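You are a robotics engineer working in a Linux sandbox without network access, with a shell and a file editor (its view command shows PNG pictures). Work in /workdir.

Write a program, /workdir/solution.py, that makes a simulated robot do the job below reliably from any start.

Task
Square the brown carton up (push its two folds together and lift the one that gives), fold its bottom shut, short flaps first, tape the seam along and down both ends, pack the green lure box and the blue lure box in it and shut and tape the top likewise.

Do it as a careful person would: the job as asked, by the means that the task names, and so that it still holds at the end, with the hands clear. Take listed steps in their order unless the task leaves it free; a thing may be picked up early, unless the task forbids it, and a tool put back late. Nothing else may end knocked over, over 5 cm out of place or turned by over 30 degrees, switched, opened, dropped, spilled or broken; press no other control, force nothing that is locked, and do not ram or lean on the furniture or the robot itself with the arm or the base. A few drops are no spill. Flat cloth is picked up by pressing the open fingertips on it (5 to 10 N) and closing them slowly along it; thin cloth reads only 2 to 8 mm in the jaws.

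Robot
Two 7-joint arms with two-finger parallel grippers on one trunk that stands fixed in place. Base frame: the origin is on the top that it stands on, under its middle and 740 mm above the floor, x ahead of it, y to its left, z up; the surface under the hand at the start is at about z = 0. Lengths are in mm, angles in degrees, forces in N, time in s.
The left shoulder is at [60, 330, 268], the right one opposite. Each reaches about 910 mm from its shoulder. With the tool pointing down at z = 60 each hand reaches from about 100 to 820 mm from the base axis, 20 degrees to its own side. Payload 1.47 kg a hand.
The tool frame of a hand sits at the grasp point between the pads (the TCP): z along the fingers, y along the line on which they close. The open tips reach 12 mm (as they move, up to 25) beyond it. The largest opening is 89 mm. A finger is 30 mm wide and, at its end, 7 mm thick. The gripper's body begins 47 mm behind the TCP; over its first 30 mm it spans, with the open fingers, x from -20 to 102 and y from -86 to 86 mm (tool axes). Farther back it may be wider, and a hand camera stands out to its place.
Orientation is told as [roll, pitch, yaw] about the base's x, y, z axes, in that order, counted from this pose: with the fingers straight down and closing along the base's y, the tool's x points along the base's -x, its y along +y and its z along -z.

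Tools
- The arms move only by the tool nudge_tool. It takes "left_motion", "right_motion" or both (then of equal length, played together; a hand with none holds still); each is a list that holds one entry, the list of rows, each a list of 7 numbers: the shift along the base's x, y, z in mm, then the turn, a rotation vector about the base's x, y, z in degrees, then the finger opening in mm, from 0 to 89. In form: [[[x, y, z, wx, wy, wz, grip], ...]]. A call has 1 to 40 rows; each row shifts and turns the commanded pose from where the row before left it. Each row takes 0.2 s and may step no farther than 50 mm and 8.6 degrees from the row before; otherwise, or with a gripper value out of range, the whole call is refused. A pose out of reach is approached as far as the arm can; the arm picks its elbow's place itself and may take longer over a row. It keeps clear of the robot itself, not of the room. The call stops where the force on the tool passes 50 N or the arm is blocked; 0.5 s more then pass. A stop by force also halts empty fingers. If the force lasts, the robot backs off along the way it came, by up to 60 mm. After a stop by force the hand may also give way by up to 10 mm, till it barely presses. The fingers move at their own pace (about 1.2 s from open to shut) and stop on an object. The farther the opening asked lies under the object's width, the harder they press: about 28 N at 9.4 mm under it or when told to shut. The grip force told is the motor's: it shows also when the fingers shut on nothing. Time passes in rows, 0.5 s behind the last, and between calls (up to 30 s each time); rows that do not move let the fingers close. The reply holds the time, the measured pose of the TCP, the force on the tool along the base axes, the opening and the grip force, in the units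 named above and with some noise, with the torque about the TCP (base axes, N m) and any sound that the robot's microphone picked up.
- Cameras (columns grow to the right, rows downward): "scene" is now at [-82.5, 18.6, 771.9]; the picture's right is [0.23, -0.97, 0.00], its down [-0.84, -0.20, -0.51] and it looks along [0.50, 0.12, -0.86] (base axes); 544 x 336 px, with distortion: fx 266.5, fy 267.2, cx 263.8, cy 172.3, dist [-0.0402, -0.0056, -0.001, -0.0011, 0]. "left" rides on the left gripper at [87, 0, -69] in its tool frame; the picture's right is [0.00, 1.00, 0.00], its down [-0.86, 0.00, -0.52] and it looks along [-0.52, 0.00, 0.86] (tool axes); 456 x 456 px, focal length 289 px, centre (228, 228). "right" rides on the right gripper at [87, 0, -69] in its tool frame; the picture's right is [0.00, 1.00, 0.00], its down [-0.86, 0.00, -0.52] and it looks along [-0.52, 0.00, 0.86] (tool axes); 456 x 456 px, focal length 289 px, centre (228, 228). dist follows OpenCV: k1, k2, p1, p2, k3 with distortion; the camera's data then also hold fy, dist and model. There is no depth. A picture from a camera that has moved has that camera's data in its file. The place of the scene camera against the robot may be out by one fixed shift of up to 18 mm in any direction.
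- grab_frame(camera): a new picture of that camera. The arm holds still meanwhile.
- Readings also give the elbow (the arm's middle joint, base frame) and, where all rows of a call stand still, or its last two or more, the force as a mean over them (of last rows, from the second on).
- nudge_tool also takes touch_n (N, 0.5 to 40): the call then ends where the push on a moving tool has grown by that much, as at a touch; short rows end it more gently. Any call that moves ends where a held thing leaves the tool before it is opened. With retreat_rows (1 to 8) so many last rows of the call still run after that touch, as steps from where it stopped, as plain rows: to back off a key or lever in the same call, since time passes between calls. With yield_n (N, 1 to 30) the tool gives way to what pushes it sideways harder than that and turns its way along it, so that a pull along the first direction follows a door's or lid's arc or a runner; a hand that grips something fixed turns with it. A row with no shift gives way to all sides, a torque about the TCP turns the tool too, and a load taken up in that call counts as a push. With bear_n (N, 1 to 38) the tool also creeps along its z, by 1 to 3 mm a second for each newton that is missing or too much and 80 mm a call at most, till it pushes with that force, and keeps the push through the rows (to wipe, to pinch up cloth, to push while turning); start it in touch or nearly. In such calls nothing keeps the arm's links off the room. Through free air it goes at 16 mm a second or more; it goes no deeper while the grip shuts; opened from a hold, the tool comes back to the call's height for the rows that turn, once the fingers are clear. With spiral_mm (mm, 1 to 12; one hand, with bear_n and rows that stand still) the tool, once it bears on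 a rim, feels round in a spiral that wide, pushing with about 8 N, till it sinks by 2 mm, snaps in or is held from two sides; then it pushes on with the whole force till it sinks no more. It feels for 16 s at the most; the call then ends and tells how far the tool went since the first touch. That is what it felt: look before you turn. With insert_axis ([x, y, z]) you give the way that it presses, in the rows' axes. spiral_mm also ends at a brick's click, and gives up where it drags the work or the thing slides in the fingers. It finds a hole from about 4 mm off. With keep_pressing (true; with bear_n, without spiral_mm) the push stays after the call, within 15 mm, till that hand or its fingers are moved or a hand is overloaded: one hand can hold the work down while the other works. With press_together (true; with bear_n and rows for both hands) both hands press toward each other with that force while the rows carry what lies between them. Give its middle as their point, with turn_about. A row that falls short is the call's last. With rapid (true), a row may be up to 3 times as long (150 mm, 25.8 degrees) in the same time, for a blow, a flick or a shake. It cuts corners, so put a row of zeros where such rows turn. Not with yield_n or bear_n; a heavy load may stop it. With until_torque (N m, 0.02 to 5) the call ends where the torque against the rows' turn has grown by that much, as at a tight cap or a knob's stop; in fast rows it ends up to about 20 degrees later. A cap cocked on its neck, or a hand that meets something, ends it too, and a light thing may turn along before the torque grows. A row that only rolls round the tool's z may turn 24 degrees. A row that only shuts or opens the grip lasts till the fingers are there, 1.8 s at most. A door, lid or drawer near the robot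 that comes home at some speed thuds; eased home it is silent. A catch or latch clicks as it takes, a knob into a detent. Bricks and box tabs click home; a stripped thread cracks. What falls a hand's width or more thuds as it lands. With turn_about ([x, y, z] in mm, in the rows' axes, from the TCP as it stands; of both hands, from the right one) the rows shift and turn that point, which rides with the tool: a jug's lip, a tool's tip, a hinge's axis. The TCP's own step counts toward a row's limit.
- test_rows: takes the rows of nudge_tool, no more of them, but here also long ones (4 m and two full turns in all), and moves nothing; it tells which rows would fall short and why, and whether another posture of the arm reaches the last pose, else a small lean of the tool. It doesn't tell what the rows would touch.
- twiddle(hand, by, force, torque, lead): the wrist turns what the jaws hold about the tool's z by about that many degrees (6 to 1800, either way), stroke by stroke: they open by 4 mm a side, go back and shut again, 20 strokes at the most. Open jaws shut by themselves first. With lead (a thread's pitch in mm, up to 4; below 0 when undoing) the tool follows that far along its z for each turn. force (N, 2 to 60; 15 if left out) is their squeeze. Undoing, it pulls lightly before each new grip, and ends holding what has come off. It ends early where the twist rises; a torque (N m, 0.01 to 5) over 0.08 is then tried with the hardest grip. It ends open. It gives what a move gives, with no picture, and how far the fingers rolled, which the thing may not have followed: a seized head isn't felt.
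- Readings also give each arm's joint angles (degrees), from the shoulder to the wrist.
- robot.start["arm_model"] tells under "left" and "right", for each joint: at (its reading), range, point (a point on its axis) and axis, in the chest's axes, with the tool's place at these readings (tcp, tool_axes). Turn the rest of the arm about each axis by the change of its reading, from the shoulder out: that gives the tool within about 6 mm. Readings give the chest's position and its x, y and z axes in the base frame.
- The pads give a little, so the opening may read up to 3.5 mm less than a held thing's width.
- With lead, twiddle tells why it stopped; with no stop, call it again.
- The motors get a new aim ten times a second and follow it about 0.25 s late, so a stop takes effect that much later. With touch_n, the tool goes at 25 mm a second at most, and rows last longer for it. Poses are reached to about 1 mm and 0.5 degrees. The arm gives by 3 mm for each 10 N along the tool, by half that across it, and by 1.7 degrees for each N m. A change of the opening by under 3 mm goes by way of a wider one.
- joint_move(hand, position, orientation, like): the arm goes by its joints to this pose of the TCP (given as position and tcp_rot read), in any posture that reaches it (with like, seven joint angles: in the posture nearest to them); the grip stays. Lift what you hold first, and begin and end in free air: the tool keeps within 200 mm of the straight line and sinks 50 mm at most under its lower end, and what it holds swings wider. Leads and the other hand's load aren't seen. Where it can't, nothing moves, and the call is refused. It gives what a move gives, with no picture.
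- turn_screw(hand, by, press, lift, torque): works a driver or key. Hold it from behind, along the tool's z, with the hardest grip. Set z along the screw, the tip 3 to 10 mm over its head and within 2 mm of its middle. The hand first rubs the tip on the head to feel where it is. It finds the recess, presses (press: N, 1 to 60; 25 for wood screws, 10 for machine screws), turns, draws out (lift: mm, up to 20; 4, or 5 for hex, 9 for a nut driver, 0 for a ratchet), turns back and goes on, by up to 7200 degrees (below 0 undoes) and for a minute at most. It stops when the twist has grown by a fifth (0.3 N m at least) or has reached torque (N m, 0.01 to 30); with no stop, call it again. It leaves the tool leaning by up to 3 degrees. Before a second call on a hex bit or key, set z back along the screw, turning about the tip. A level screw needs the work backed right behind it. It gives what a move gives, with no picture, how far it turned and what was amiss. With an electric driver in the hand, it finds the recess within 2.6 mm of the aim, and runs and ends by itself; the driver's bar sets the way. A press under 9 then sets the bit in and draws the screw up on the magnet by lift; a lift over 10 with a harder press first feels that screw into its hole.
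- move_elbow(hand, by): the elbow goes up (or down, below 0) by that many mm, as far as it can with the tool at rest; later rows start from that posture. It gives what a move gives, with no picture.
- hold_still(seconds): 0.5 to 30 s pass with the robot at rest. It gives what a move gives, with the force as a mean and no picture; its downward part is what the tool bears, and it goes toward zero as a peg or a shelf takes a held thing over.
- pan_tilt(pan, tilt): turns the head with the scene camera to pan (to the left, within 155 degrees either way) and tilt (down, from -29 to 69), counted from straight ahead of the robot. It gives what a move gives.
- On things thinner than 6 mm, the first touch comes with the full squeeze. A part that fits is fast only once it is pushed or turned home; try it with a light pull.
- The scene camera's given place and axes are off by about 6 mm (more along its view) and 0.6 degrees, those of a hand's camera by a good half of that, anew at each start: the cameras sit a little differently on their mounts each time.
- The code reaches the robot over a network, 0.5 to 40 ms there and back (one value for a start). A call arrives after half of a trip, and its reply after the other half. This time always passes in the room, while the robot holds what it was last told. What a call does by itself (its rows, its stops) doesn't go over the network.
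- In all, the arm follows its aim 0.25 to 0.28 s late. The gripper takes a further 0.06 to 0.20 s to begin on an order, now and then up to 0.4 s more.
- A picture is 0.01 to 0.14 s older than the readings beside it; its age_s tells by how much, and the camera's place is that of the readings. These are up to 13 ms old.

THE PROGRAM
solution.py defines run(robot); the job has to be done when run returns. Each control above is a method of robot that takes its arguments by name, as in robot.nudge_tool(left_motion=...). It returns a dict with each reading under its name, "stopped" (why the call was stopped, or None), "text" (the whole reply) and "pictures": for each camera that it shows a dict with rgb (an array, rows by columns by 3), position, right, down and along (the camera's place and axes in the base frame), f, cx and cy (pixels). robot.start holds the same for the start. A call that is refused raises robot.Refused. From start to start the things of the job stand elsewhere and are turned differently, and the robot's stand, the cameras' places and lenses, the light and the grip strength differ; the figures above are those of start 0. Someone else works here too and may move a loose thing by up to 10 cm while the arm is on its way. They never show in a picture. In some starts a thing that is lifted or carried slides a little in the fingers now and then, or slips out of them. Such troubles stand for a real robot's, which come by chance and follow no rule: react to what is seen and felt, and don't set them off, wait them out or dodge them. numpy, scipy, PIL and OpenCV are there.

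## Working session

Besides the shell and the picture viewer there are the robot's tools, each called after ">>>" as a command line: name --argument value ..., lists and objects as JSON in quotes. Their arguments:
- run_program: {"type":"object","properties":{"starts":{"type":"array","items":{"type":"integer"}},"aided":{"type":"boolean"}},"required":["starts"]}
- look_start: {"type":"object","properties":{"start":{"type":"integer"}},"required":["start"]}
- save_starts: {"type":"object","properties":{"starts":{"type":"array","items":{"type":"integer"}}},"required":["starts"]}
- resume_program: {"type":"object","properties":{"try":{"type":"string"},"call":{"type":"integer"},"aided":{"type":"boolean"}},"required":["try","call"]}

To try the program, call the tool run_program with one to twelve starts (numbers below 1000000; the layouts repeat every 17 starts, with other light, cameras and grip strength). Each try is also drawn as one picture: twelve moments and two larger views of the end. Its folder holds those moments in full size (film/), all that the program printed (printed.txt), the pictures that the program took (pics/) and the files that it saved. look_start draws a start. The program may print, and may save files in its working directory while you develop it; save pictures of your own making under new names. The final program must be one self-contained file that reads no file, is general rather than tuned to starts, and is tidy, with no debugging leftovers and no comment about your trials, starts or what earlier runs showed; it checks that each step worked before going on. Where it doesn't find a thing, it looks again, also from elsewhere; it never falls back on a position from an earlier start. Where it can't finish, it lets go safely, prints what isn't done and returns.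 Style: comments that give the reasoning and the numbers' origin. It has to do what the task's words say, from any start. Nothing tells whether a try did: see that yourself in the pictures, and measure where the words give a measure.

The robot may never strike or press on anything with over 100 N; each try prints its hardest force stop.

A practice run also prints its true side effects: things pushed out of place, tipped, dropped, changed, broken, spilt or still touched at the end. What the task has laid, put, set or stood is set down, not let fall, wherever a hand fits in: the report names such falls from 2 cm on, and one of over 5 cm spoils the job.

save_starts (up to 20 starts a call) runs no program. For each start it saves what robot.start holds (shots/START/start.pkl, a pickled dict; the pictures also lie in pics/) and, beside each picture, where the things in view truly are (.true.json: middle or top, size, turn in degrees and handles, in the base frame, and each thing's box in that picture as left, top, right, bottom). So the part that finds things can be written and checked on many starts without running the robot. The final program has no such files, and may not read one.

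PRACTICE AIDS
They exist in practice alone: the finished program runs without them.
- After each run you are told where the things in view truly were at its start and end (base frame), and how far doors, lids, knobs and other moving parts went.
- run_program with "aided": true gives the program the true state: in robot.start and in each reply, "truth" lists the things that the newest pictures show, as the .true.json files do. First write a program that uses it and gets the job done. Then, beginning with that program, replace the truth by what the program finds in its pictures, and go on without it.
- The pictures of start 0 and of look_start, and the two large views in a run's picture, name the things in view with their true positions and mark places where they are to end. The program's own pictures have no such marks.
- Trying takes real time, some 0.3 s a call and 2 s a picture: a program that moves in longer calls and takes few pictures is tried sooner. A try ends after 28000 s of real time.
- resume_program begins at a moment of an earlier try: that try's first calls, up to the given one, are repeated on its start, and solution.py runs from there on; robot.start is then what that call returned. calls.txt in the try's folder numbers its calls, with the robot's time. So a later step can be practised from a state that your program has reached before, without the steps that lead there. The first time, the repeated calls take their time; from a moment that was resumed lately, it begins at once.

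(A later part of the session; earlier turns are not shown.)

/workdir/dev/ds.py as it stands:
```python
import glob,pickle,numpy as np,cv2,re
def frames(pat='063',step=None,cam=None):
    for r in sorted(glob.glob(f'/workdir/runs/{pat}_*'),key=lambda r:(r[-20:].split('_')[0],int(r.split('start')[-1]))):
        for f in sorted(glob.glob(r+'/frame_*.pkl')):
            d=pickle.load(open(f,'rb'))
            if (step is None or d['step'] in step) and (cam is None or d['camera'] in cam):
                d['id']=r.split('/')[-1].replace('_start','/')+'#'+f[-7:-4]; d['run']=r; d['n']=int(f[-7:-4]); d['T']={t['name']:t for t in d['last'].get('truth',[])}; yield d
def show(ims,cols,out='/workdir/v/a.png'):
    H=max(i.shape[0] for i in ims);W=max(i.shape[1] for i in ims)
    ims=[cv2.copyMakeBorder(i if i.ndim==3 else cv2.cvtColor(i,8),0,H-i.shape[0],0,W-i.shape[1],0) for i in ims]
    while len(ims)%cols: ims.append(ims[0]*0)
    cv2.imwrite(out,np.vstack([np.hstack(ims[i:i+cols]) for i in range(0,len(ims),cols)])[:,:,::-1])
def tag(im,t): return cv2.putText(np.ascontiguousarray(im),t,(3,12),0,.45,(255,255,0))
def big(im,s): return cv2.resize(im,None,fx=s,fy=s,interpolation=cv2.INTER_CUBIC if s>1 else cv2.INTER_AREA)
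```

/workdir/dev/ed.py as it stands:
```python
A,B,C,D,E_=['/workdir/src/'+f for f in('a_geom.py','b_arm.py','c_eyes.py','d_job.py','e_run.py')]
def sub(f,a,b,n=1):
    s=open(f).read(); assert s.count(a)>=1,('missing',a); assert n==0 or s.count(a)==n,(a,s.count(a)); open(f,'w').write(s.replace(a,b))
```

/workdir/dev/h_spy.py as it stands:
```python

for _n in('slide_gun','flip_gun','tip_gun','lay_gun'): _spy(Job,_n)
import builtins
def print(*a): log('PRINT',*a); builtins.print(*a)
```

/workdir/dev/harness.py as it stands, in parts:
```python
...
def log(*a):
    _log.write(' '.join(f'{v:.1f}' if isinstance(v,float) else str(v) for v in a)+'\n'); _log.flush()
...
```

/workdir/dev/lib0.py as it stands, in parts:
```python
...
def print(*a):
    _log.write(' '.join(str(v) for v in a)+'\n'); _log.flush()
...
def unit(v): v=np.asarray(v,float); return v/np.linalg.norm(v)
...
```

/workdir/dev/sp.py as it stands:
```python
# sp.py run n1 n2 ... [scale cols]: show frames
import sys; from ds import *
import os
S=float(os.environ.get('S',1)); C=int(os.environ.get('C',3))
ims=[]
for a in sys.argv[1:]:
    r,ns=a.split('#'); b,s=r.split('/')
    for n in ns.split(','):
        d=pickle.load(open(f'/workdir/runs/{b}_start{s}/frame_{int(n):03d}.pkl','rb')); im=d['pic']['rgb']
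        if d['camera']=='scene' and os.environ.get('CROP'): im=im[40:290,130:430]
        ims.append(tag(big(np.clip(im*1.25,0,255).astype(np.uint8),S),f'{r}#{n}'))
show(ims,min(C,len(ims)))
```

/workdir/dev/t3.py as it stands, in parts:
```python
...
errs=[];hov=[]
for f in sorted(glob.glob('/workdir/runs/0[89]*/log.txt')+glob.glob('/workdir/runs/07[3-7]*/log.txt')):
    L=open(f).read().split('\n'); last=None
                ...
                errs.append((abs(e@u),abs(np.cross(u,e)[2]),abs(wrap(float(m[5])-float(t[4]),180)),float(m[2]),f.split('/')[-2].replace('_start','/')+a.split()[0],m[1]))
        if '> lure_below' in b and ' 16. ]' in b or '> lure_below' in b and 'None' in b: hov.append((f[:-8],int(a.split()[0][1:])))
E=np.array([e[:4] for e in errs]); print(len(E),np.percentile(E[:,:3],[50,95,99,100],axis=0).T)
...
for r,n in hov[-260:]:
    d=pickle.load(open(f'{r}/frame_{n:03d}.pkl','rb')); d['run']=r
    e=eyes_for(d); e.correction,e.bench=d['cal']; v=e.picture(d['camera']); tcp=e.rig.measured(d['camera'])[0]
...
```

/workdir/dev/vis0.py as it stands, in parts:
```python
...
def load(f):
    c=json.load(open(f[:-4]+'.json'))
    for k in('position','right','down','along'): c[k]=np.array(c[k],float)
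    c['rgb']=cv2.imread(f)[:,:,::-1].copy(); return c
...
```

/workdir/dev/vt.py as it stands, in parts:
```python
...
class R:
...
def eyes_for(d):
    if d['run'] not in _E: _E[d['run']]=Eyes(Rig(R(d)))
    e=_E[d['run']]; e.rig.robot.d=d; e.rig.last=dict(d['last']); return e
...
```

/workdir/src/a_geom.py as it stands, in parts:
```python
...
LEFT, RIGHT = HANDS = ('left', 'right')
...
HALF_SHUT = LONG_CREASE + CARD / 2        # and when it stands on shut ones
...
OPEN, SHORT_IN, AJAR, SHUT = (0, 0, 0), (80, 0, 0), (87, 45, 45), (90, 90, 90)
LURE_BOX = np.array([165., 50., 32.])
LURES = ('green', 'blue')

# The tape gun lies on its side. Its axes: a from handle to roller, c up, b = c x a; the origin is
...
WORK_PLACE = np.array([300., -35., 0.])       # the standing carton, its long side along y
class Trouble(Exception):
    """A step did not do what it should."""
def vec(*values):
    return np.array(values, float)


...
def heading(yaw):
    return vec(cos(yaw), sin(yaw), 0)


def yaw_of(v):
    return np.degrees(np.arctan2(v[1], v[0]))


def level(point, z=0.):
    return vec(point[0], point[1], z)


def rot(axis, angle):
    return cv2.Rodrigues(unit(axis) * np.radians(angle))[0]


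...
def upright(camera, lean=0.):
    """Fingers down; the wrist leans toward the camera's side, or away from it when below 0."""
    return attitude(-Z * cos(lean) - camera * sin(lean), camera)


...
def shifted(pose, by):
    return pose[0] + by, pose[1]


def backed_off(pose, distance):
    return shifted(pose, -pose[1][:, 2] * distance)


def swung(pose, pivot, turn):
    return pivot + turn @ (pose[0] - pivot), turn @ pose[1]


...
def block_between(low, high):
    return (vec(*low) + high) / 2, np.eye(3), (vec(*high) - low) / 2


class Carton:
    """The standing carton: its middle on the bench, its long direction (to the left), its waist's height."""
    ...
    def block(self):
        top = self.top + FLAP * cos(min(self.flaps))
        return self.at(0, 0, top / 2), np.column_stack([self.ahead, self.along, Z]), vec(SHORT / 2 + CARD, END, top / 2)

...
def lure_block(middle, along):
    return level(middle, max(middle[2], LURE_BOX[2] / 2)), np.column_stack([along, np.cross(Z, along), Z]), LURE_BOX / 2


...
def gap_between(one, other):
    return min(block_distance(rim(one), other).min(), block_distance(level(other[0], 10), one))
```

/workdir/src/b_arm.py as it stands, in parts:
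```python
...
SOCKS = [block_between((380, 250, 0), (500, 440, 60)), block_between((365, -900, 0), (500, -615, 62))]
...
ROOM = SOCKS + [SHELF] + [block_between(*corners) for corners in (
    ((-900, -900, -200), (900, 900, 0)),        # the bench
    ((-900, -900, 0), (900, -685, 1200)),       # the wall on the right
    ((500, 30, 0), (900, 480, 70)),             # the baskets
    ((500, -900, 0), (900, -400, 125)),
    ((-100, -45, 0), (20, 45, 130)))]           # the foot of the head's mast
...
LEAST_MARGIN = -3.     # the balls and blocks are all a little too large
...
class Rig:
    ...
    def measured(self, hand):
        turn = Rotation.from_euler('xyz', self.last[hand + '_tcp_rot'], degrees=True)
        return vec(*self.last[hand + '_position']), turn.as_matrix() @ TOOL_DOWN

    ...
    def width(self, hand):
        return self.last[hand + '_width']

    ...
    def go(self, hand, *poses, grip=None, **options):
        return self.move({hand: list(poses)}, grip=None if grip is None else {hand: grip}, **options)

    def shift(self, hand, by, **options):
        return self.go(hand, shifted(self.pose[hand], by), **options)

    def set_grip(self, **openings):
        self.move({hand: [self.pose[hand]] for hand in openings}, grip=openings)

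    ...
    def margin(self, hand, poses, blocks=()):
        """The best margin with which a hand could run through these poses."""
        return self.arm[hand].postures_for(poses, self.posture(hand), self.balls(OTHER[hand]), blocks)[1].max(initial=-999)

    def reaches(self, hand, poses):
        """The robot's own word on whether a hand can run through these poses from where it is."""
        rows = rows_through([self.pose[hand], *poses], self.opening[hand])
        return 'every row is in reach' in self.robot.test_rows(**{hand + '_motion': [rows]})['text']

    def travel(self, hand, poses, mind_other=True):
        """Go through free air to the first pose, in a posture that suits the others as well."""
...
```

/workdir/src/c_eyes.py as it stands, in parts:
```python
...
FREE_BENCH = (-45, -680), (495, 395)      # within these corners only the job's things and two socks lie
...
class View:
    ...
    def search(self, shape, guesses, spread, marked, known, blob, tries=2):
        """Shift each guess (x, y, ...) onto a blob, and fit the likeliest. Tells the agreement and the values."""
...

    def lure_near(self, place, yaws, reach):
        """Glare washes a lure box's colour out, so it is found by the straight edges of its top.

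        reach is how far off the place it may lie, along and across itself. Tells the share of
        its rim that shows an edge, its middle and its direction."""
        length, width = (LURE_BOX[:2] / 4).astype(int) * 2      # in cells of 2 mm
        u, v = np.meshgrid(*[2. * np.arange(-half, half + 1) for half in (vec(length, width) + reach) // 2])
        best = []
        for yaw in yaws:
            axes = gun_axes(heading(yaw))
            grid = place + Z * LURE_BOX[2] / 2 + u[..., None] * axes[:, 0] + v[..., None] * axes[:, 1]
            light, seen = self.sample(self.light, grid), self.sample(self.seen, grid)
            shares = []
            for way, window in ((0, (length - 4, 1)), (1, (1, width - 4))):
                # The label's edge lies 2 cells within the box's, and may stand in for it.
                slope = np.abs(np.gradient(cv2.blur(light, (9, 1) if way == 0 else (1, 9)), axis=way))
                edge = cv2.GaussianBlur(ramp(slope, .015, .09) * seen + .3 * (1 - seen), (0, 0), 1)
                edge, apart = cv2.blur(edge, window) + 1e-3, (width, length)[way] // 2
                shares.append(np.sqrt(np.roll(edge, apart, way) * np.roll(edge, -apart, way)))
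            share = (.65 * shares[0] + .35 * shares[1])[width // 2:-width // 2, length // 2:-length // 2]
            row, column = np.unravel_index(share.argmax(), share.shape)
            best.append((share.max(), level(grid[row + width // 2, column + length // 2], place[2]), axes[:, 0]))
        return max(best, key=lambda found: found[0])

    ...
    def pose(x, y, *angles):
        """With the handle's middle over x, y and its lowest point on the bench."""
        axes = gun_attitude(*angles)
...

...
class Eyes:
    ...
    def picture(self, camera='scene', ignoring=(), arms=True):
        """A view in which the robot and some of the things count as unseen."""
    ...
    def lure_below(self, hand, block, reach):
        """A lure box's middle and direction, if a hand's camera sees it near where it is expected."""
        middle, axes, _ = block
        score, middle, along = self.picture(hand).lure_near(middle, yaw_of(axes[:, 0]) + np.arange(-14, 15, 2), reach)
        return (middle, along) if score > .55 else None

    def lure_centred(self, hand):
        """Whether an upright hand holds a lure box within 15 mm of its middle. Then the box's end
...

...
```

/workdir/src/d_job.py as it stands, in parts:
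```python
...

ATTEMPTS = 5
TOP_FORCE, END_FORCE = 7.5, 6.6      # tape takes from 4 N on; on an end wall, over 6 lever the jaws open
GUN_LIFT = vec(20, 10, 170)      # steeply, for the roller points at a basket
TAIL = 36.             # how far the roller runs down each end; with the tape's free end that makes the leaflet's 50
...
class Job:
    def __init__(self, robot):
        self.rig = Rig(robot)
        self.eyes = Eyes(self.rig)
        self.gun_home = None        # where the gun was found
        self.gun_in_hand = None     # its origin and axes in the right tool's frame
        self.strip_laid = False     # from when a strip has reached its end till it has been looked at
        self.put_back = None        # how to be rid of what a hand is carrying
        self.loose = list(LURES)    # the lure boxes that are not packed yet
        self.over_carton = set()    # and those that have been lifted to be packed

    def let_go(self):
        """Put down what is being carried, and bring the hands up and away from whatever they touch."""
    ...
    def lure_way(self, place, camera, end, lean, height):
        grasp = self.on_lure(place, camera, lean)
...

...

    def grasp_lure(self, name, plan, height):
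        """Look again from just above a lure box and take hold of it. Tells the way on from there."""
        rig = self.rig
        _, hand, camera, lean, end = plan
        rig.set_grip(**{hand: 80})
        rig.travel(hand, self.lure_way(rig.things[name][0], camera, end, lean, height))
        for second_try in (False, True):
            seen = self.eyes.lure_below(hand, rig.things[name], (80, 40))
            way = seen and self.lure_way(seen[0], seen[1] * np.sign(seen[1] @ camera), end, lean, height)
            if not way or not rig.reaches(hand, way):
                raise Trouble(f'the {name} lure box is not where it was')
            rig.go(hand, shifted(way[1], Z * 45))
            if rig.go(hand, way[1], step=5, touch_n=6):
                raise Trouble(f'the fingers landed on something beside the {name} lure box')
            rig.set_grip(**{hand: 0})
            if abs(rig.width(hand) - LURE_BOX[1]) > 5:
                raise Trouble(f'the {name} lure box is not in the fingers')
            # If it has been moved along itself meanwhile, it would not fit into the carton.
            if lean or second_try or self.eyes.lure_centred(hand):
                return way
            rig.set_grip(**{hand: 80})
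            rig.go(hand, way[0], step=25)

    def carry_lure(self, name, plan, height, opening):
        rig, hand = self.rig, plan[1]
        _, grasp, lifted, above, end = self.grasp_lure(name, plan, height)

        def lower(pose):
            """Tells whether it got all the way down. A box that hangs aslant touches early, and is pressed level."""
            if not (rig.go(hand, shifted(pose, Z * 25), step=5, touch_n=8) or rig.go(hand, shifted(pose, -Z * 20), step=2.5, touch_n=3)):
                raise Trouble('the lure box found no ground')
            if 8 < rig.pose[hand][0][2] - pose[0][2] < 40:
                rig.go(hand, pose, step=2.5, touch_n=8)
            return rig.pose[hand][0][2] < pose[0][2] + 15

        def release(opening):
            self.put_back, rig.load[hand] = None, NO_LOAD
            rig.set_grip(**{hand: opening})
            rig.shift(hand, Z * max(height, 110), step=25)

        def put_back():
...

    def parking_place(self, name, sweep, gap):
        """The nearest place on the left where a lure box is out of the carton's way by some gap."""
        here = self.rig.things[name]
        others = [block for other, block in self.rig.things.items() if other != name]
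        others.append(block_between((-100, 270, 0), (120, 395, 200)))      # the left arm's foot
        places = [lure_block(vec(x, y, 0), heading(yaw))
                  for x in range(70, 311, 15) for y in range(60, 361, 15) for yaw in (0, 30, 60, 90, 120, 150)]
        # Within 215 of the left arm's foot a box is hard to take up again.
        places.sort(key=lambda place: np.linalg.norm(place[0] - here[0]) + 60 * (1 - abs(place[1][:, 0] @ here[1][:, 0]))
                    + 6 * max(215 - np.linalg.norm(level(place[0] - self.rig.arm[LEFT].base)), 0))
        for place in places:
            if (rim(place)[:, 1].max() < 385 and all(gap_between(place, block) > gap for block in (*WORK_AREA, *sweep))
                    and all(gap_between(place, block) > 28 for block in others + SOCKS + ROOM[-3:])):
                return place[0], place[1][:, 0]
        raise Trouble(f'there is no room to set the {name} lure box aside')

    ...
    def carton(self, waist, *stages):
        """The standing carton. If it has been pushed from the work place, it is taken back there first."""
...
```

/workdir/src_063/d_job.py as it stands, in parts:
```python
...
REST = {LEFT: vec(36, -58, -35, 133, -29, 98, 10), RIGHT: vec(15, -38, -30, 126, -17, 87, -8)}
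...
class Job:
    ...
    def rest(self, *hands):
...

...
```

View /workdir/v/a.png

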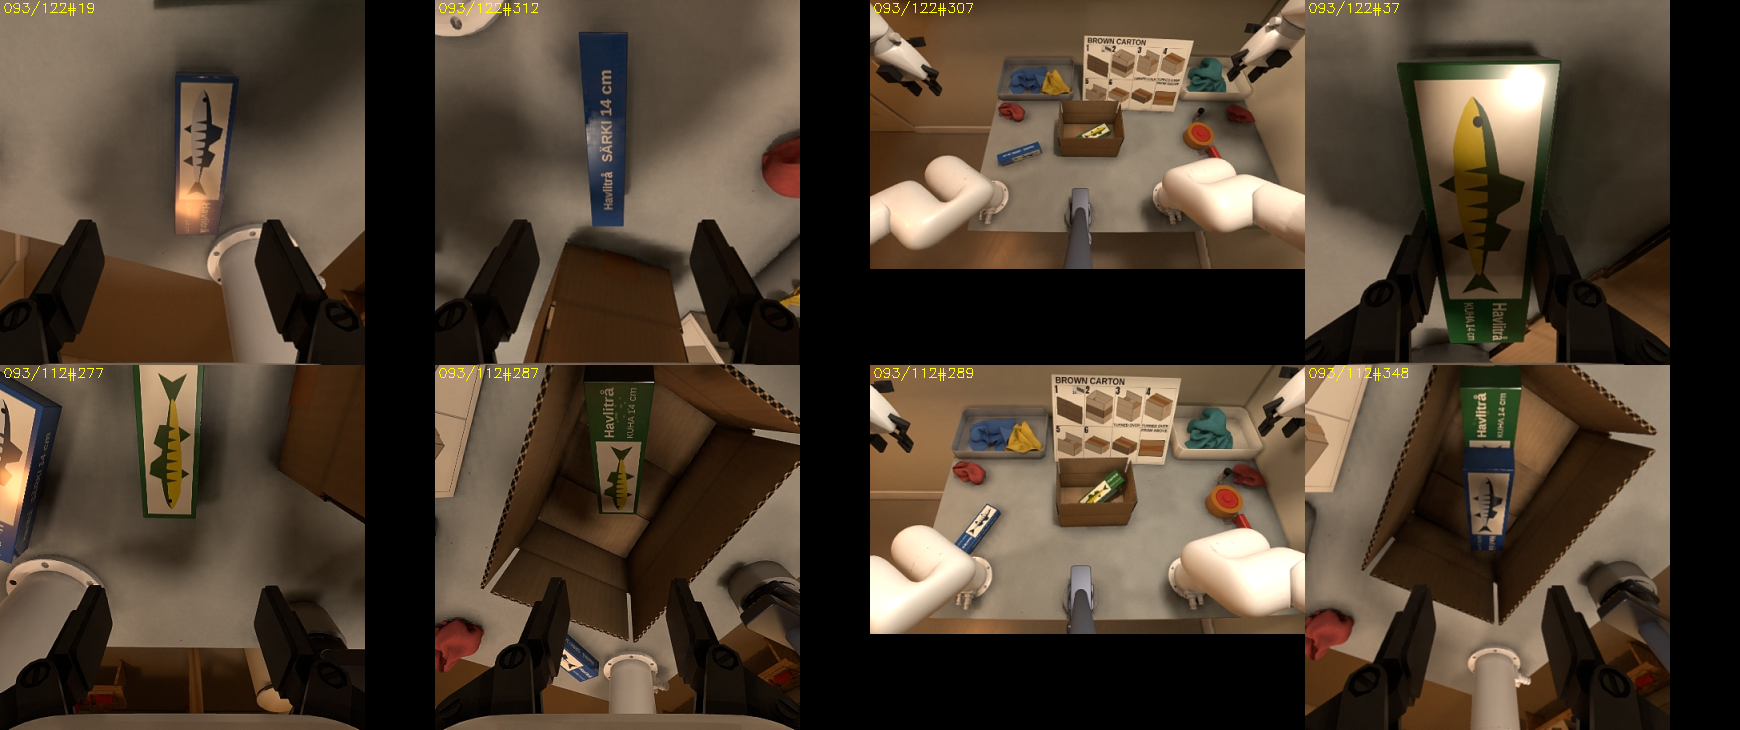

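```bash
cd /workdir/dev; cat > t7.py <<'EOF'
import glob,re
for f in sorted(glob.glob('/workdir/runs/*/log.txt')):
    L=open(f).read().split('\n')
    for i,l in enumerate(L):
        if re.search(r'TROUBLE.*(held thing left|slipped out).*(pack|make_room|place_flat|set_aside)',l) and 'self.tape' not in l.split('["')[-1][:50]:
            prev=[x for x in L[max(0,i-4):i] if x.startswith('#')][-3:]
            nxt=[x for x in L[i:i+14] if ' pic ' in x][-1:]
            print(f.split('/')[-2],' | '.join(re.sub(r' F\[.*?\]| +',' ',x)[:62] for x in prev),'=>',re.findall(r'(?:green|blue)@\S+',nxt[0]) if nxt else '')
EOF
python3 t7.py | sed 's/nudge//g; s/  */ /g' | cut -c1-260
```

```text
067_start18 #326 610s L [273 383 37] w49.3 g27 | #327 611s L [274 382 78] w49.3 g27 | #328 613s L [297 343 80] w0.0 g18 STOP row 4 (left hand => ['blue@[251,356,16]y-161t0', 'green@[307,-33,23]y119t0']
073_start33 #18 23s L [300 350 80] w49.2 g21 | #19 25s L [291 331 80] w48.8 g0 | #20 26s L [291 331 62] w0.0 g16 STOP row 1 (left hand): => ['blue@[261,314,16]y-149t0', 'green@[129,113,16]y-36t0']
073_start40 #375 680s pic scene bbf:89.7 blue@[218,293,16]y-147t0 brown@[2 | #376 683s joint L [396 202 528] w59.9 q[ 43 -44 -6 119 -25 70 => ['blue@[218,293,16]y-147t0', 'green@[130,117,16]y-114t0']
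073_start43 #286 549s L [254 326 36] w49.4 g27 | #287 551s L [275 324 226] w39.2 g0 thud | #288 552s L [277 299 227] w0.2 g23 STOP row 3 (left han => ['blue@[276,324,16]y-123t0', 'green@[301,-31,24]y121t0']
074_start37 #51 77s R [294 17 36] w48.8 g26 | #52 78s R [293 17 79] w42.9 g1 | #53 78s R [265 31 79] w0.0 g23 STOP row 3 (right hand): => ['blue@[235,241,16]y90t0', 'green@[291,16,16]y-156t0']
074_start47 #412 748s R [237 259 35] w79.5 {'touch_n': 6} | #413 750s R [237 260 36] w49.2 g20 | #414 754s R [260 250 224] w0.0 g16 thud STOP row 7 (rig => ['blue@[114,120,16]y-120t0', 'green@[261,252,16]y180t0']
075_start55 #21 32s R [220 120 36] w50.4 g27 | #22 33s R [220 120 78] w50.4 g26 | #23 35s R [ 69 120 77] w0.0 g20 STOP row 6 (right hand) => ['blue@[106,224,16]y7t0', 'green@[122,121,16]y-4t0']
075_start62 #22 36s R [225 160 36] w49.3 g21 | #23 37s R [225 159 78] w49.3 g21 | #24 39s R [171 164 80] w0.0 g18 STOP row 7 (right hand) => ['blue@[273,327,16]y38t0', 'green@[215,160,16]y165t0']
075_start62 #38 61s R [213 159 79] w49.3 g22 | #39 62s R [174 181 79] w49.1 g0 | #40 63s R [174 181 69] w0.0 g17 {'touch_n': 10} STOP ro => ['blue@[273,327,16]y38t0', 'green@[171,182,16]y-180t0']
077_start70 #22 32s R [274 251 36] w49.4 g26 | #23 33s R [274 250 78] w49.4 g27 | #24 35s R [266 314 78] w0.1 g19 STOP row 5 (right hand) => ['blue@[272,265,16]y-27t0', 'green@[273,93,16]y-157t0']
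077_start74 #20 29s L [263 74 39] w79.9 {'touch_n': 6} | #21 31s L [263 74 39] w49.1 g24 | #22 33s L [263 74 80] w0.0 g21 STOP row 2 (left hand): => ['blue@[218,293,16]y-147t0', 'green@[234,74,16]y-176t0']
080_start76 #39 63s L [312 118 36] w49.2 g23 | #40 64s L [313 117 78] w38.4 g0 | #41 65s L [307 117 78] w0.0 g18 STOP row 2 (left hand): => ['blue@[263,314,16]y0t0', 'green@[313,113,16]y-176t0']
084_start91 #21 31s L [264 80 38] w49.4 g26 | #22 32s L [264 79 79] w49.4 g26 | #23 34s L [101 106 80] w49.0 g0 => ['blue@[218,293,16]y-147t0', 'green@[61,106,16]y-180t0']
085_start85 #39 62s R [303 147 37] w49.0 g27 | #40 63s R [303 147 78] w49.0 g26 | #41 64s R [173 194 78] w43.1 g1 => ['blue@[262,314,16]y180t0', 'green@[163,193,16]y1t0']
093_start115 #324 572s R [102 136 36] w48.6 g26 | #325 572s pic right bbf:89.8 blue@[98,134,16]y-149t0 brown@[37 | #326 574s R [104 124 191] w0.0 g15 STOP row 7 (right ha => ['blue@[104,121,16]y-152t0', 'green@[305,-34,24]y120t0']
```

```bash
cd /workdir/dev; cat > /tmp/e4.py <<'EOF'
from ed import *
sub(A,'''LURE_BOX = np.array([165., 50., 32.])
''','''LURE_BOX = np.array([165., 50., 32.])
LURE_ON_SIDE = LURE_BOX[[0, 2, 1]]
''')
sub(C,'''    def lure_near(self, place, yaws, reach):''','''    def lure_near(self, place, yaws, reach, size=LURE_BOX):''')
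sub(C,'''(LURE_BOX[:2] / 4).astype(int) * 2      # in cells of 2 mm''','''(size[:2] / 4).astype(int) * 2      # in cells of 2 mm''')
sub(C,'''grid = place + Z * LURE_BOX[2] / 2 + u''','''grid = place + Z * size[2] / 2 + u''')
sub(C,'''        """A lure box's middle and direction, if a hand's camera sees it near where it is expected."""
        middle, axes, _ = block
        score, middle, along = self.picture(hand).lure_near(middle, yaw_of(axes[:, 0]) + np.arange(-14, 15, 2), reach)
''','''        """A lure box's middle and direction, if a hand's camera sees it near where it is expected.
        The middle is higher if it lies on its side."""
        view, yaws = self.picture(hand), yaw_of(block[1][:, 0]) + np.arange(-14, 15, 2)
        score, middle, along = max((view.lure_near(block[0] + Z * (size - LURE_BOX) / 2, yaws, reach, size)
                                    for size in (LURE_BOX, LURE_ON_SIDE)), key=lambda found: found[0])
''')
EOF
PYTHONPATH=. python3 /tmp/e4.py; cat > t5.py <<'EOF'
from vt import *
hov=[]
for f in sorted(glob.glob('/workdir/runs/0[89]*/log.txt')+glob.glob('/workdir/runs/07[3-7]*/log.txt')):
    L=open(f).read().split('\n')
    for a,b in zip(L,L[1:]):
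        if '> lure_below' in b and (' 16. ]' in b or 'None' in b): hov.append((f[:-8],int(a.split()[0][1:])))
rs=np.random.RandomState(0); out=[]
for r,n in hov:
    d=pickle.load(open(f'{r}/frame_{n:03d}.pkl','rb')); d['run']=r
    e=eyes_for(d); e.correction,e.bench=d['cal']; v=e.picture(d['camera']); tcp=e.rig.measured(d['camera'])[0]
    ts=[t for t in d['last'].get('truth',[]) if 'lure' in t['name']]
    if not ts: continue
    t=min(ts,key=lambda t:np.linalg.norm(vec(*t['centre'])-tcp)); u=heading(t['yaw'])
    off=u*rs.uniform(-15,15)+np.cross(Z,u)*rs.uniform(-10,10)
    s=[v.lure_near(level(t['centre'],sz[2]/2)+off,t['yaw']+np.arange(-14,15,2),(80,40),sz) for sz in(LURE_BOX,LURE_ON_SIDE)]
    out.append((round(float(s[0][0]-s[1][0]),2),round(float(s[0][0]),2),r.split('/')[-1].replace('_start','/')+f'#{n}',int(t['centre'][2]),np.round(s[1][1]-t['centre'])[:2].tolist()))
print(len(out),*sorted(out)[:16],sep='\n')
EOF
time python3 t5.py
```

```text
384
(-0.3, 0.51, '093/122#326', 25, [-0.0, -1.0])
(-0.28, 0.53, '093/122#354', 25, [-0.0, 0.0])
(-0.28, 0.53, '093/122#368', 25, [-0.0, 0.0])
(-0.26, 0.51, '093/122#340', 25, [1.0, -1.0])
(-0.24, 0.54, '093/122#312', 25, [-1.0, -0.0])
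(-0.11, 0.62, '086/100#19', 16, [12.0, -14.0])
(-0.08, 0.73, '080/75#19', 16, [6.0, -29.0])
(-0.07, 0.76, '086/104#298', 16, [3.0, 11.0])
(-0.07, 0.77, '073/36#325', 16, [-0.0, 10.0])
(-0.05, 0.64, '086/110#19', 16, [-15.0, 17.0])
(-0.04, 0.71, '074/52#328', 16, [-13.0, 9.0])
(-0.04, 0.75, '073/44#308', 16, [-3.0, 18.0])
(-0.04, 0.79, '073/42#301', 16, [3.0, 9.0])
(-0.04, 0.79, '084/99#507', 16, [-1.0, 17.0])
(-0.03, 0.66, '077/68#19', 16, [15.0, -24.0])
(-0.03, 0.75, '075/53#301', 16, [0.0, 13.0])
real	0m20.175s
user	0m18.311s
sys	0m0.337s
```

```bash
cd /workdir/dev; cat > /tmp/e5.py <<'EOF'
from ed import *
sub(C,'''        """A lure box's middle and direction, if a hand's camera sees it near where it is expected.
        The middle is higher if it lies on its side."""
        view, yaws = self.picture(hand), yaw_of(block[1][:, 0]) + np.arange(-14, 15, 2)
        score, middle, along = max((view.lure_near(block[0] + Z * (size - LURE_BOX) / 2, yaws, reach, size)
                                    for size in (LURE_BOX, LURE_ON_SIDE)), key=lambda found: found[0])
        return (middle, along) if score > .55 else None
''','''        """A lure box's middle and direction, if a hand's camera sees it near where it is expected.
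        Its label can pass for a box on its side, so that must fit clearly better."""
        view, yaws = self.picture(hand), yaw_of(block[1][:, 0]) + np.arange(-14, 15, 2)
        flat, on_side = (view.lure_near(block[0] + Z * (size - LURE_BOX) / 2, yaws, reach, size) for size in (LURE_BOX, LURE_ON_SIDE))
        score, middle, along = on_side if on_side[0] > flat[0] + .15 else flat
        return (level(middle, block[0][2]), along) if score > .55 else None
''')
s=open(D).read()
a=s.index('    def grasp_lure('); b=s.index('    def carry_lure(')
s=s[:a]+'''    def grasp_lure(self, name, plan, height):
        """Look again from just above a lure box and take hold of it. Tells the way on from there."""
        rig = self.rig
        _, hand, camera, lean, end = plan
        rig.set_grip(**{hand: 80})
        rig.travel(hand, self.lure_way(rig.things[name][0], camera, end, lean, height))
        seen = self.eyes.lure_below(hand, rig.things[name], (80, 40))
        way = seen and self.lure_way(seen[0], seen[1] * np.sign(seen[1] @ camera), end, lean, height)
        if not way or not rig.reaches(hand, way):
            raise Trouble(f'the {name} lure box is not where it was')
        rig.go(hand, shifted(way[1], Z * 45))
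        if rig.go(hand, way[1], step=5, touch_n=6):
            raise Trouble(f'the fingers landed on something beside the {name} lure box')
        rig.set_grip(**{hand: 0})
        if abs(rig.width(hand) - LURE_ON_SIDE[1]) < 4:
            self.lay_flat(name, hand, way[0])
            raise Trouble(f'the {name} lure box had to be laid flat first')
        if abs(rig.width(hand) - LURE_BOX[1]) > 5:
            raise Trouble(f'the {name} lure box is not in the fingers')
        # If it has been moved along itself since the look, it would not go into the carton. Such a doubt
        # is settled if the next look finds it in the same place.
        if not (lean or np.linalg.norm(seen[0] - self.doubted) < 10 or self.eyes.lure_centred(hand)):
            self.doubted = seen[0]
            raise Trouble(f'the {name} lure box is not held by its middle')
        return way

    def lay_flat(self, name, holder, above):
        """The jaws have found a lure box on its side. Take it by its upper half instead, and lean it past
        its balance at 33 degrees, toward where there is most room."""
        rig = self.rig
        middle, across = level(rig.pose[holder][0]), unit(level(rig.pose[holder][1][:, 1]))
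        rig.set_grip(**{holder: 60})
        rig.go(holder, above, step=25)
        rig.rest(holder)
        others, options = [block for other, block in rig.things.items() if other != name], []
        for hand, side, turn, lean in itertools.product(HANDS, (across, -across), (90, -90), (0, 20, -20)):
            grasp = middle + Z * LURE_ON_SIDE[2], upright(rot(Z, turn) @ side, lean)
            leant = swung(grasp, middle + side * LURE_ON_SIDE[1] / 2, rot(np.cross(Z, side), 40))
            way, fallen = [shifted(grasp, Z * 90), grasp, leant, backed_off(leant, 45)], lure_block(middle + side * 41, np.cross(Z, side))
            room = min(rig.margin(hand, way, others), 20, *(gap_between(fallen, block) for block in others + SOCKS))
            options.append((room - abs(lean) / 10, hand, way))
        room, hand, way = max(options, key=lambda option: option[0])
        if room < LEAST_MARGIN:
            raise Trouble(f'there is no room to lay the {name} lure box flat')
        rig.set_grip(**{hand: 60})
        rig.travel(hand, way)
        if rig.go(hand, way[1], step=5, touch_n=6):
            raise Trouble(f'the fingers landed on something beside the {name} lure box')
        rig.set_grip(**{hand: 0})
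        rig.go(hand, way[2], step=4)
        rig.set_grip(**{hand: 50})
        rig.go(hand, way[3], step=5)

'''+s[b:]
open(D,'w').write(s)
sub(D,'''        self.over_carton = set()    # and those that have been lifted to be packed
''','''        self.over_carton = set()    # and those that have been lifted to be packed
        self.doubted = np.zeros(3)  # where a lure box seemed not to be held by its middle
''')
EOF
PYTHONPATH=. python3 /tmp/e5.py; cat > t8.py <<'EOF'
from vt import *
exec(open('/workdir/src/d_job.py').read())
d=next(frames('090')); job=Job(R(d)); rig=job.rig
for h in HANDS: rig.last[h+'_joint angles']=REST[h]
class Done(Exception): pass
rig.set_grip=lambda **k:None; rig.go=lambda *a,**k:None; rig.rest=lambda *a:None
def tr(h,w): raise Done(h)
rig.travel=tr
rs=np.random.RandomState(0); n=0
while n<40:
    rig.things={'carton':Carton(WORK_PLACE,Y,HALF_SHUT).block(),'green':lure_block(vec(rs.uniform(70,310),rs.uniform(100,340),0),heading(rs.uniform(0,180)))}
    m,yaw=vec(rs.uniform(60,340),rs.uniform(60,350),0),rs.uniform(0,180); b=lure_block(m,heading(yaw))
    if min(gap_between(b,k) for k in [*rig.things.values(),*SOCKS,block_between((0,270,0),(120,390,100))])<15: continue
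    n+=1; rig.pose[LEFT]=m,upright(heading(yaw)); t=time.time()
    try: job.lay_flat('blue',LEFT,None)
    except Done as e: print(str(e)[0],end=' ')
    except Trouble as e: print('\nNO',m,int(yaw),int(gap_between(b,rig.things['green'])),int(gap_between(b,rig.things['carton'])))
print(time.time()-t)
EOF
python3 t8.py
```

```text
l r r l 
NO [ 75.2 118.    0. ] 3 63 64

NO [197.3 126.    0. ] 45 91 24

NO [255.  169.5   0. ] 32 80 33
r 
NO [119.7 210.3   0. ] 4 21 114
r l r 
NO [187.2 154.7   0. ] 41 80 54
l 
NO [ 73.6 133.6   0. ] 80 91 129
r l l 
NO [ 85.4 126.1   0. ] 73 25 118
r l l l l l 
NO [243.  270.6   0. ] 96 38 106
l r 
NO [296.  168.2   0. ] 40 77 16
l l r 
NO [261.5 340.3   0. ] 91 111 178

NO [128.6 122.8   0. ] 29 127 59
r r r 
NO [188.5 153.5   0. ] 56 18 42

NO [285.5 269.9   0. ] 100 34 105
l 0.9218697547912598
```

```bash
cd /workdir/dev; cat > /tmp/e6.py <<'EOF'
from ed import *
s=open(D).read()
a=s.index('    def lay_flat('); b=s.index('    def carry_lure(')
s=s[:a]+'''    def lay_flat(self, name, hand):
        """The jaws have found a lure box on its side. One fingertip presses on its top, 8 mm from the
        edge, and rolls it past its balance at 33 degrees, toward where there is most room."""
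        rig = self.rig
        raised, (middle, axes, _) = shifted(rig.pose[hand], Z * 50), rig.things[name]
        side = max((raised[1][:, 1], -raised[1][:, 1]), key=lambda side: min(
            gap_between(lure_block(middle + side * 41, axes[:, 0]), block) for block in [BEYOND_BENCH, *self.neighbours(name)]))
        rig.set_grip(**{hand: 60})
        rig.go(hand, raised, shifted(raised, -side * 22), step=20)
        if not rig.shift(hand, -Z * 25, step=2, touch_n=4):
            raise Trouble(f'the finger did not meet the {name} lure box')
        spoke = Z * LURE_ON_SIDE[2] - side * 8
        rig.go(hand, *[shifted(rig.pose[hand], rot(np.cross(Z, side), angle) @ spoke - spoke - Z * 2) for angle in range(0, 46, 5)])

'''+s[b:]
open(D,'w').write(s)
sub(D,"self.lay_flat(name, hand, way[0])","self.lay_flat(name, hand)")
sub(D,'''        rig.go(hand, shifted(way[1], Z * 45))
        if rig.go(hand, way[1], step=5, touch_n=6):
            raise Trouble(f'the fingers landed on something beside''','''        rig.things[name] = lure_block(*seen)
        rig.go(hand, shifted(way[1], Z * 45))
        if rig.go(hand, way[1], step=5, touch_n=6):
            raise Trouble(f'the fingers landed on something beside''')
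sub(D,'''    def parking_place(self, name, sweep, gap):''','''    def neighbours(self, name):
        """What a lure box must be laid clear of."""
        return [block for other, block in self.rig.things.items() if other != name] + [LEFT_FOOT] + SOCKS + ROOM[-3:]

    def parking_place(self, name, sweep, gap):''')
sub(D,'''        here = self.rig.things[name]
        others = [block for other, block in self.rig.things.items() if other != name]
        others.append(block_between((-100, 270, 0), (120, 395, 200)))      # the left arm's foot
''','''        here, others = self.rig.things[name], self.neighbours(name)
''')
sub(D,"for block in others + SOCKS + ROOM[-3:])):","for block in others)):")
sub(D,'''
ATTEMPTS = 5
''','''LEFT_FOOT = block_between((-100, 270, 0), (120, 395, 200))      # where the left arm stands
BEYOND_BENCH = block_between((-900, FREE_BENCH[1][1], 0), (900, 900, 200))

ATTEMPTS = 7
''')
EOF
PYTHONPATH=. python3 /tmp/e6.py; FROM=093_start122 ./b 9 9 306 h_spy.py
```

```text
ok
```

>>> resume_program --try "093_start122" --call 306 --aided true

```text
start 122: the program ran to its end; ended at 609 s after 37 calls; force stops 0; side effects: none; picture: runs/094_start122/film.png
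truly, at the start (base frame, mm): green lure box middle [201.0, 44.0, 16.0], turned -157.0 degrees; brown carton inside top [87.0, -141.0, 79.0], turned -102.0 degrees; blue lure box middle [188.0, 212.0, 16.0], turned 109.0 degrees; carton leaflet middle [549.0, -221.0, 133.0], turned -93.0 degrees; brown carton back top flap middle [171.0, -312.0, 11.0], turned to 0.0 degrees (shut 90.0, open 0.0); red tape gun middle [239.0, -555.0, 29.0], turned 17.0 degrees; yellow wiping cloth middle [581.0, 126.0, 22.0]; brown carton front top flap middle [202.0, -165.0, 2.0], turned to 0.0 degrees (shut 90.0, open 0.0); brown carton left top flap middle [206.0, -130.0, 8.0], turned to 0.0 degrees (shut 90.0, open 0.0); brown carton back wall middle [92.0, -295.0, 11.0], turned to 178.0 degrees (shut 90.0, open 0.0); washing basket middle [622.0, 214.0, 25.0], turned -90.0 degrees; teal t-shirt middle [626.0, -630.0, 39.0]; red sock middle [437.0, 313.0, 22.0]; shirt basket middle [622.0, -626.0, 35.0], turned -90.0 degrees; blue wiping cloth middle [624.0, 268.0, 21.0]; brown carton left wall middle [130.0, -114.0, 8.0], turned to 2.0 degrees (shut 90.0, open 0.0)
truly, at the end (base frame, mm): brown carton middle [378.0, -28.0, 45.0], turned -90.0 degrees; green lure box middle [302.0, -36.0, 23.0], turned 121.0 degrees; blue lure box middle [302.0, -35.0, 55.0], turned 121.0 degrees; red tape gun middle [273.0, -508.0, 29.0], turned 13.0 degrees; red sock middle [437.0, 313.0, 22.0]; brown carton right top flap middle [302.0, -141.0, 122.0], turned to -0.0 degrees (shut 90.0, open 0.0); red sock middle [420.0, -720.0, 24.0]; brown carton left top flap middle [300.0, 83.0, 122.0], turned to -1.3 degrees (shut 90.0, open 0.0); carton leaflet middle [549.0, -221.0, 133.0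], turned -93.0 degrees; teal t-shirt middle [626.0, -630.0, 39.0]
truly, parts that move: brown carton back top flap turns from 90 (shut) to 0 (open) degrees: 0 at the start, 0 to 2.4 on the way, 0.7 at the end; brown carton front top flap turns from 90 (shut) to 0 (open) degrees: 0 at the start, -1.5 to 1.5 on the way, -1.4 at the end; brown carton left top flap turns from 90 (shut) to 0 (open) degrees: 0 at the start, -1.3 to 0.4 on the way, -1.3 at the end; brown carton back wall turns from 90 (shut) to 0 (open) degrees: 178 at the start, 49.5 to 178 on the way, 90.3 at the end; brown carton left wall turns from 90 (shut) to 0 (open) degrees: 2 at the start, 2 to 130.5 on the way, 89.7 at the end; brown carton left bottom flap turns from 90 (shut) to 0 (open) degrees: 0 at the start, -6 to 144.4 on the way, 89.9 at the end; brown carton front bottom flap turns from 90 (shut) to 0 (open) degrees: 0 at the start, 0 to 90.3 on the way, 90.2 at the end; brown carton back bottom flap turns from 90 (shut) to 0 (open) degrees: 0 at the start, -1.3 to 90.3 on the way, 89.9 at the end
Could not pack the blue lure box: the blue lure box had to be laid flat first.
The carton is packed and taped.
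```

```bash
cd /workdir/dev; grep -v "find_standing" ../runs/094_start122/log.txt | sed 's/bbf[^ ]* //; s/brown@[^ ]* //; s/redt@[^ ]*//; s/[a-z]*f:[0-9.]* //g' | cut -c1-130
```

```text
===== 9 pack the blue lure box call 306
#307 542s pic scene blue@[226,240,25]y111t90 bw:90.3 green@[303,-41,47]y120t0 
#308 542s pic scene blue@[226,240,25]y111t90 bw:90.3 green@[304,-41,48]y120t0 
   > find_lure blue (0.75 [217.7 245.1  16. ] y111.0)
   > plan_lure blue (-4.78 left y111.0 0 ([303.7 -40.3  76. ] ..))
   > parking_place blue ([235. 240.  16.] y90.0)
#309 542s pic scene blue@[226,240,25]y111t90 bw:90.3 green@[304,-41,48]y120t0 
   > find_lure blue (0.74 [217.7 245.2  16. ] y111.0)
   > plan_lure blue (24.25 left y111.0 14 ([235.  209.2  37.4] ..))
#310 547s nudge L [303 -40  69] F[-0.7  0.6  0.9] w79.9   
#311 553s joint L [235 213 157] F[ 0.2 -0.8  0.3] w79.9 q[ 29 -39  10 161   0  70 148]   
#312 553s pic left blue@[226,240,25]y111t90 bw:90.3 green@[302,-36,23]y121t0 
   > lure_below left ([228.1 240.6  16. ] y111.0)
#313 554s nudge L [240 210  84] F[ 0.3  0.3 -0.2] w79.9   
#314 556s nudge L [239 212  38] F[-0.6 -0.8  0.4] w79.9 {'touch_n': 6}  
#315 558s nudge L [239 212  38] F[-0.1  0.1  0.7] w31.5 g28   
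#316 560s nudge L [239 212  38] F[ 0.7 -0.2  0.2] w59.9   
#317 561s nudge L [219 204  87] F[-0.3  0.5 -0.4] w59.9   
#318 563s nudge L [219 204  74] F[-0.6  0.   0.6] w59.9 {'touch_n': 4} STOP row 9 (left hand): the force on the tool changed by as
#319 566s nudge L [254 218  62] F[-0.3  0.4  0.5] w59.9   
TROUBLE the blue lure box had to be laid flat first ["('pack the blue lure box', lambda: self.pack('blue')), ('fol", 'self.set_asi
#320 566s pic scene blue@[253,250,16]y104t0 bw:90.3 green@[302,-36,23]y121t0 
PRINT Could not pack the blue lure box: the blue lure box had to be laid flat first.
#321 569s nudge L [253 213 295] F[ 0.   0.5 -0.7] w59.9   
#322 572s joint L [301 446 331] F[ 0.2 -0.3 -0.7] w59.9 q[ 33 -56 -34 133 -27  96   7]   
===== 9 pack the blue lure box call 322
#323 572s pic scene blue@[253,250,16]y104t0 green@[302,-36,23]y121t0 
#324 572s pic scene blue@[253,250,16]y104t0 green@[302,-36,23]y121t0 
   > find_lure blue (0.87 [254.3 255.1  16. ] y104.0)
   > plan_lure blue (29.49 right y104.0 0 ([301.7 -34.6  76. ] ..))
#325 575s nudge R [ 344 -478  345] F[-0.3  0.9  1.4] w79.8   
#326 578s joint R [333  89 355] F[0.  0.4 0. ] w79.8 q[ 43   1  29 101 -36  80  -9]   
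#327 580s joint R [259 253 157] F[ 0.3  0.9 -1. ] w79.8 q[ 28  51  65  81 -46  76  -7]   
#328 580s pic right blue@[253,250,16]y104t0 bw:90.3 green@[302,-36,23]y121t0 rbf:89.9
   > lure_below right ([253.3 250.7  16. ] y104.0)
#329 581s nudge R [252 251  81] F[-0.8 -0.4  0.3] w79.8   
#330 584s nudge R [253 251  36] F[0.3 0.5 0.5] w79.8 {'touch_n': 6}  
#331 586s nudge R [253 251  35] F[ 0.4 -0.9 -0.3] w49.3 g26   
#332 586s pic right blue@[253,250,16]y104t0 bw:90.3 green@[302,-36,23]y121t0 rbf:89.9
   > lure_centred right True
#333 588s nudge R [258 250 226] F[-0.1  0.5 -0.7] w49.3 g26   
#334 591s nudge R [301 -33 265] F[ 0.1  0.  -1. ] w49.3 g27   
#335 598s nudge R [302 -34 101] F[ 0.   0.3 -0.5] w49.3 g26 {'touch_n': 8}  
#336 601s nudge R [301 -34  75] F[-0.3  0.2  0.2] w49.3 g27 {'touch_n': 3} STOP row 12 (right hand): the force on the tool changed
#337 602s nudge R [301 -34  75] F[0.3 0.2 0.9] w55.9   
#338 604s nudge R [300 -34 264] F[-1.   0.9  0.2] w55.9   
#339 604s pic right blue@[302,-35,55]y121t0 bw:90.3 green@[302,-36,23]y121t0 rbf:89.9
   > lure_below right ([298.5 -35.1  56. ] y121.1)
#340 606s joint R [252 188 381] F[-0.3  0.8 -0.5] w55.9 q[  2   0  71  98 -11  63 -12]   
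#341 609s joint R [ 344 -479  344] F[-0.7  1.1  0.7] w55.9 q[ 15 -38 -30 126 -17  87  -8]   
PRINT The carton is packed and taped.
===== end call 341
```

```bash
cd /workdir/dev; grep -n "TROUBLE" ../runs/088_start115/log.txt | cut -c1-120 | head -5; n=$(grep -n "TROUBLE.*tape the top" ../runs/088_start115/log.txt | head -1 | cut -d: -f1); sed -n "$((n-6)),$((n+42))p" ../runs/088_start115/log.txt | sed 's/blue@[^ ]* //; s/green@[^ ]* //; s/[a-z]*f:[0-9.]* //g' | grep -v " joint " | cut -c1-150; cat h_drop.py; grep -o -h "redt@\[[-0-9]*,[-0-9]*,\([89][0-9]\|[12][0-9][0-9]\)\][^ ]*" ../runs/0[7-8]*/log.txt | wc -l
```

```text
538:TROUBLE what the right hand held has slipped out ["('tape the top', lambda: self.tape(HALF_SHUT)), ('put the ta", 's
589:TROUBLE the tape gun is not to be seen on the bench ["('tape the top', lambda: self.tape(HALF_SHUT)), ('put the ta",
610:TROUBLE the tape gun is not to be seen on the bench ["('tape the top', lambda: self.tape(HALF_SHUT)), ('put the ta",
631:TROUBLE the tape gun is not to be seen on the bench ["('tape the top', lambda: self.tape(HALF_SHUT)), ('put the ta",
652:TROUBLE the tape gun is not to be seen on the bench ["('tape the top', lambda: self.tape(HALF_SHUT)), ('put the ta",
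#422 790s nudge R [ 306 -286  227] F[ 0.3 -2.  -4.8] w22.1 g28   
#423 791s nudge R [ 307 -284  227] F[ 0.  -4.4 -3.5] w22.1 g28  rip  
#424 792s nudge R [ 307 -285  216] F[ 0.5 -3.4 -3.9] w22.1 g28  rip  
#425 794s nudge R [ 307 -284  215] F[ 0.2 -5.6 -3.8] w22.1 g28   
#426 795s nudge R [ 308 -284  204] F[-0.1 -5.3 -3.2] w22.4 g27  rip  
#427 798s nudge R [ 307 -400  350] F[-1.2 -0.1  0.7] w17.8 g2  snap thud  
TROUBLE what the right hand held has slipped out ["('tape the top', lambda: self.tape(HALF_SHUT)), ('put the ta", 'self.strip(carton)']
#428 798s pic scene brown@[378,-35,45]y-89t90 bw:90.1 redt@[306,-114,176]y-88t90 rtf:89.7
PRINT Could not tape the top: what the right hand held has slipped out.
#429 799s nudge L [239 -16 108] F[-2.6  0.3  1.7] w88.9  STOP row 2 (right hand): the held thing left the tool; the commanded  
#430 801s nudge L [233 -15 295] F[0.6 0.6 0.1] w88.9   
===== 11 tape the top call 432
#433 807s nudge R [ 344 -478  344] F[ 0.5 -0.1  0.4] w59.6   
#434 807s pic right brown@[376,-32,45]y-89t90 green@[301,-32,23]y121t0
   > find_gun (0 None None)
#435 807s pic scene brown@[376,-32,45]y-89t90 green@[301,-32,23]y121t0
   > find_standing (0.82 [301.2 -33.7] y92.2 skew0.6 (90, 90, 90))
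#436 807s pic scene brown@[376,-32,45]y-89t90 green@[301,-32,23]y121t0
#438 811s pic left brown@[376,-32,45]y-89t90 bw:90.1 redt@[301,-3,132]y-88t90 rtf:89.7
#441 816s pic left brown@[376,-32,45]y-89t90 bw:90.1 redt@[301,-3,132]y-88t90 rtf:89.7
#444 820s pic right brown@[376,-32,45]y-89t90 bw:90.1 redt@[301,-3,132]y-88t90 rtf:89.7
#447 824s pic right brown@[376,-32,45]y-89t90
   > fallen_gun ([355.5  -3.6  76.8] ..)
#449 837s nudge R [ 345 -478  344] F[-0.2  0.1  1. ] w0.0 g22   
#451 843s nudge R [287 -62 215] F[ 1.1 -1.1 -0.4] w0.0 g23 {'touch_n': 10} STOP row 6 (right hand): the force on the tool changed by as much as  
PRINT Could not fetch the tape gun: there is no room to tip the tape gun over.
#452 844s nudge R [286 -62 295] F[-0.6  0.4  0.4] w0.0 g22   
#454 849s nudge R [ 345 -478  344] F[ 0.  -0.5  0.5] w59.6   
#455 849s pic right brown@[376,-32,45]y-89t90
   > find_gun (0 None None)
#456 849s pic scene brown@[376,-32,45]y-89t90
   > find_standing (0.84 [298.3 -36.5] y90.9 skew1.6 (90, 90, 90))
#457 849s pic scene brown@[376,-32,45]y-89t90
#459 852s pic left brown@[376,-32,45]y-89t90 bw:90.1 redt@[294,9,133]y-118t90 rtf:89.7

# practice only: after the bottom is folded, let the gun go at a chosen moment of the taping
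_mv=Rig.move; _DR={'n':0,'done':False}
_gun_at=Job.gun_at
def _which(): return int(abs(_JOB[0].gun_home[0][0]*100))%len(_SPOTS)
_SPOTS=[((-ROLLER_OUT-80,70-TAIL,40),.55),((ROLLER_OUT+4,18,80),.9),((-190,80,45),.5),((-ROLLER_OUT-80,70-TAIL,40),.55),((-ROLLER_OUT-110,110,40),.8),((-100,60,45),.9)]
def _ga(self,carton,*st):
    p=_gun_at(self,carton,*st)
    if np.allclose(st,_SPOTS[_which()][0]): _DR['pose']=p
    return p
Job.gun_at=_ga
def _move(self,paths,*a,**k):
    if not _DR['done'] and RIGHT in paths and 'pose' in _DR and self.holds(RIGHT):
        hit=[i for i,p in enumerate(paths[RIGHT]) if p is _DR['pose']]
        if hit:
            i=hit[0]; prev=paths[RIGHT][i-1] if i else self.pose[RIGHT]
            mid=blend(prev,paths[RIGHT][i],20)[int(_SPOTS[_which()][1]*20)-1]
            _DR['done']=True
            _mv(self,{RIGHT:paths[RIGHT][:i]+[mid]},*a,**k)
            self.load[RIGHT]=NO_LOAD; self.set_grip(right=60); self.wait(2); self.set_grip(right=0)
            raise Trouble(f'DROPPED at spot {_which()}')
    return _mv(self,paths,*a,**k)
Rig.move=_move
456
```

```bash
cd /workdir/dev; S=1 C=3 python3 sp.py "088/115#436,441,444"; cat > t9.py <<'EOF'
import glob,re
for f in sorted(glob.glob('/workdir/runs/*/log.txt')):
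    if f.split('/')[-2]<'066': continue
    L=open(f).read().split('\n')
    for i,l in enumerate(L):
        if re.search(r'TROUBLE.*(held thing left|slipped out).*\["\(.tape',l):
            prev=[x for x in L[max(0,i-4):i] if x.startswith('#')][-1]
            nxt=[m for x in L[i+2:i+40] for m in re.findall(r'redt@\S+',x)]
            print(f.split('/')[-2],re.sub(r' F\[.*?\]| +',' ',prev)[10:45],l.split("',")[-1][-28:],'=>',nxt[:1])
EOF
python3 t9.py; grep -l "===== 11" ../runs/06[6-9]*/log.txt ../runs/0[7-9]*/log.txt | wc -l
```

```text
075_start54 nudge R [ 295 -365 333]  w0.2 g19 s N)),", 'self.strip(carton)'] => ['redt@[367,-330,27]y130t176']
075_start57 nudge R [308 5 362]  w0.1 g14 snap  N)),", 'self.strip(carton)'] => []
075_start60 nudge R [ 292 -374 351]  w0.0 g20 s N)),", 'self.strip(carton)'] => ['redt@[379,-271,27]y137t176']
075_start62 nudge R [ 238 -510 155]  w0.0 g14 S OPEN)),", 'self.take_gun()'] => ['redt@[270,-488,29]y11t0']
084_start91 nudge R [ 247 -531 190]  w0.0 g21 S OPEN)),", 'self.take_gun()'] => ['redt@[271,-523,29]y14t0']
084_start97 nudge R [298 94 376]  w0.0 g23 snap N)),", 'self.strip(carton)'] => []
086_start101 joint R [ 163 -523 201]  w15.6 g1 q  the ta", 'self.put_back()'] => ['redt@[223,-509,29]y20t0']
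086_start105 nudge R [ 242 -537 180]  w0.3 g16 S OPEN)),", 'self.take_gun()'] => ['redt@[283,-520,29]y12t0']
088_start115 nudge R [ 307 -400 350]  w17.8 g2 s e ta", 'self.strip(carton)'] => ['redt@[301,-3,132]y-88t90']
088_start119 nudge R [ 172 -527 161]  w0.0 g22 S  the ta", 'self.take_gun()'] => ['redt@[202,-507,29]y11t0']
093_start105 joint R [ 216 -498 356]  w0.0 g21 q  the ta", 'self.put_back()'] => ['redt@[135,-232,29]y-42t0']
65
```

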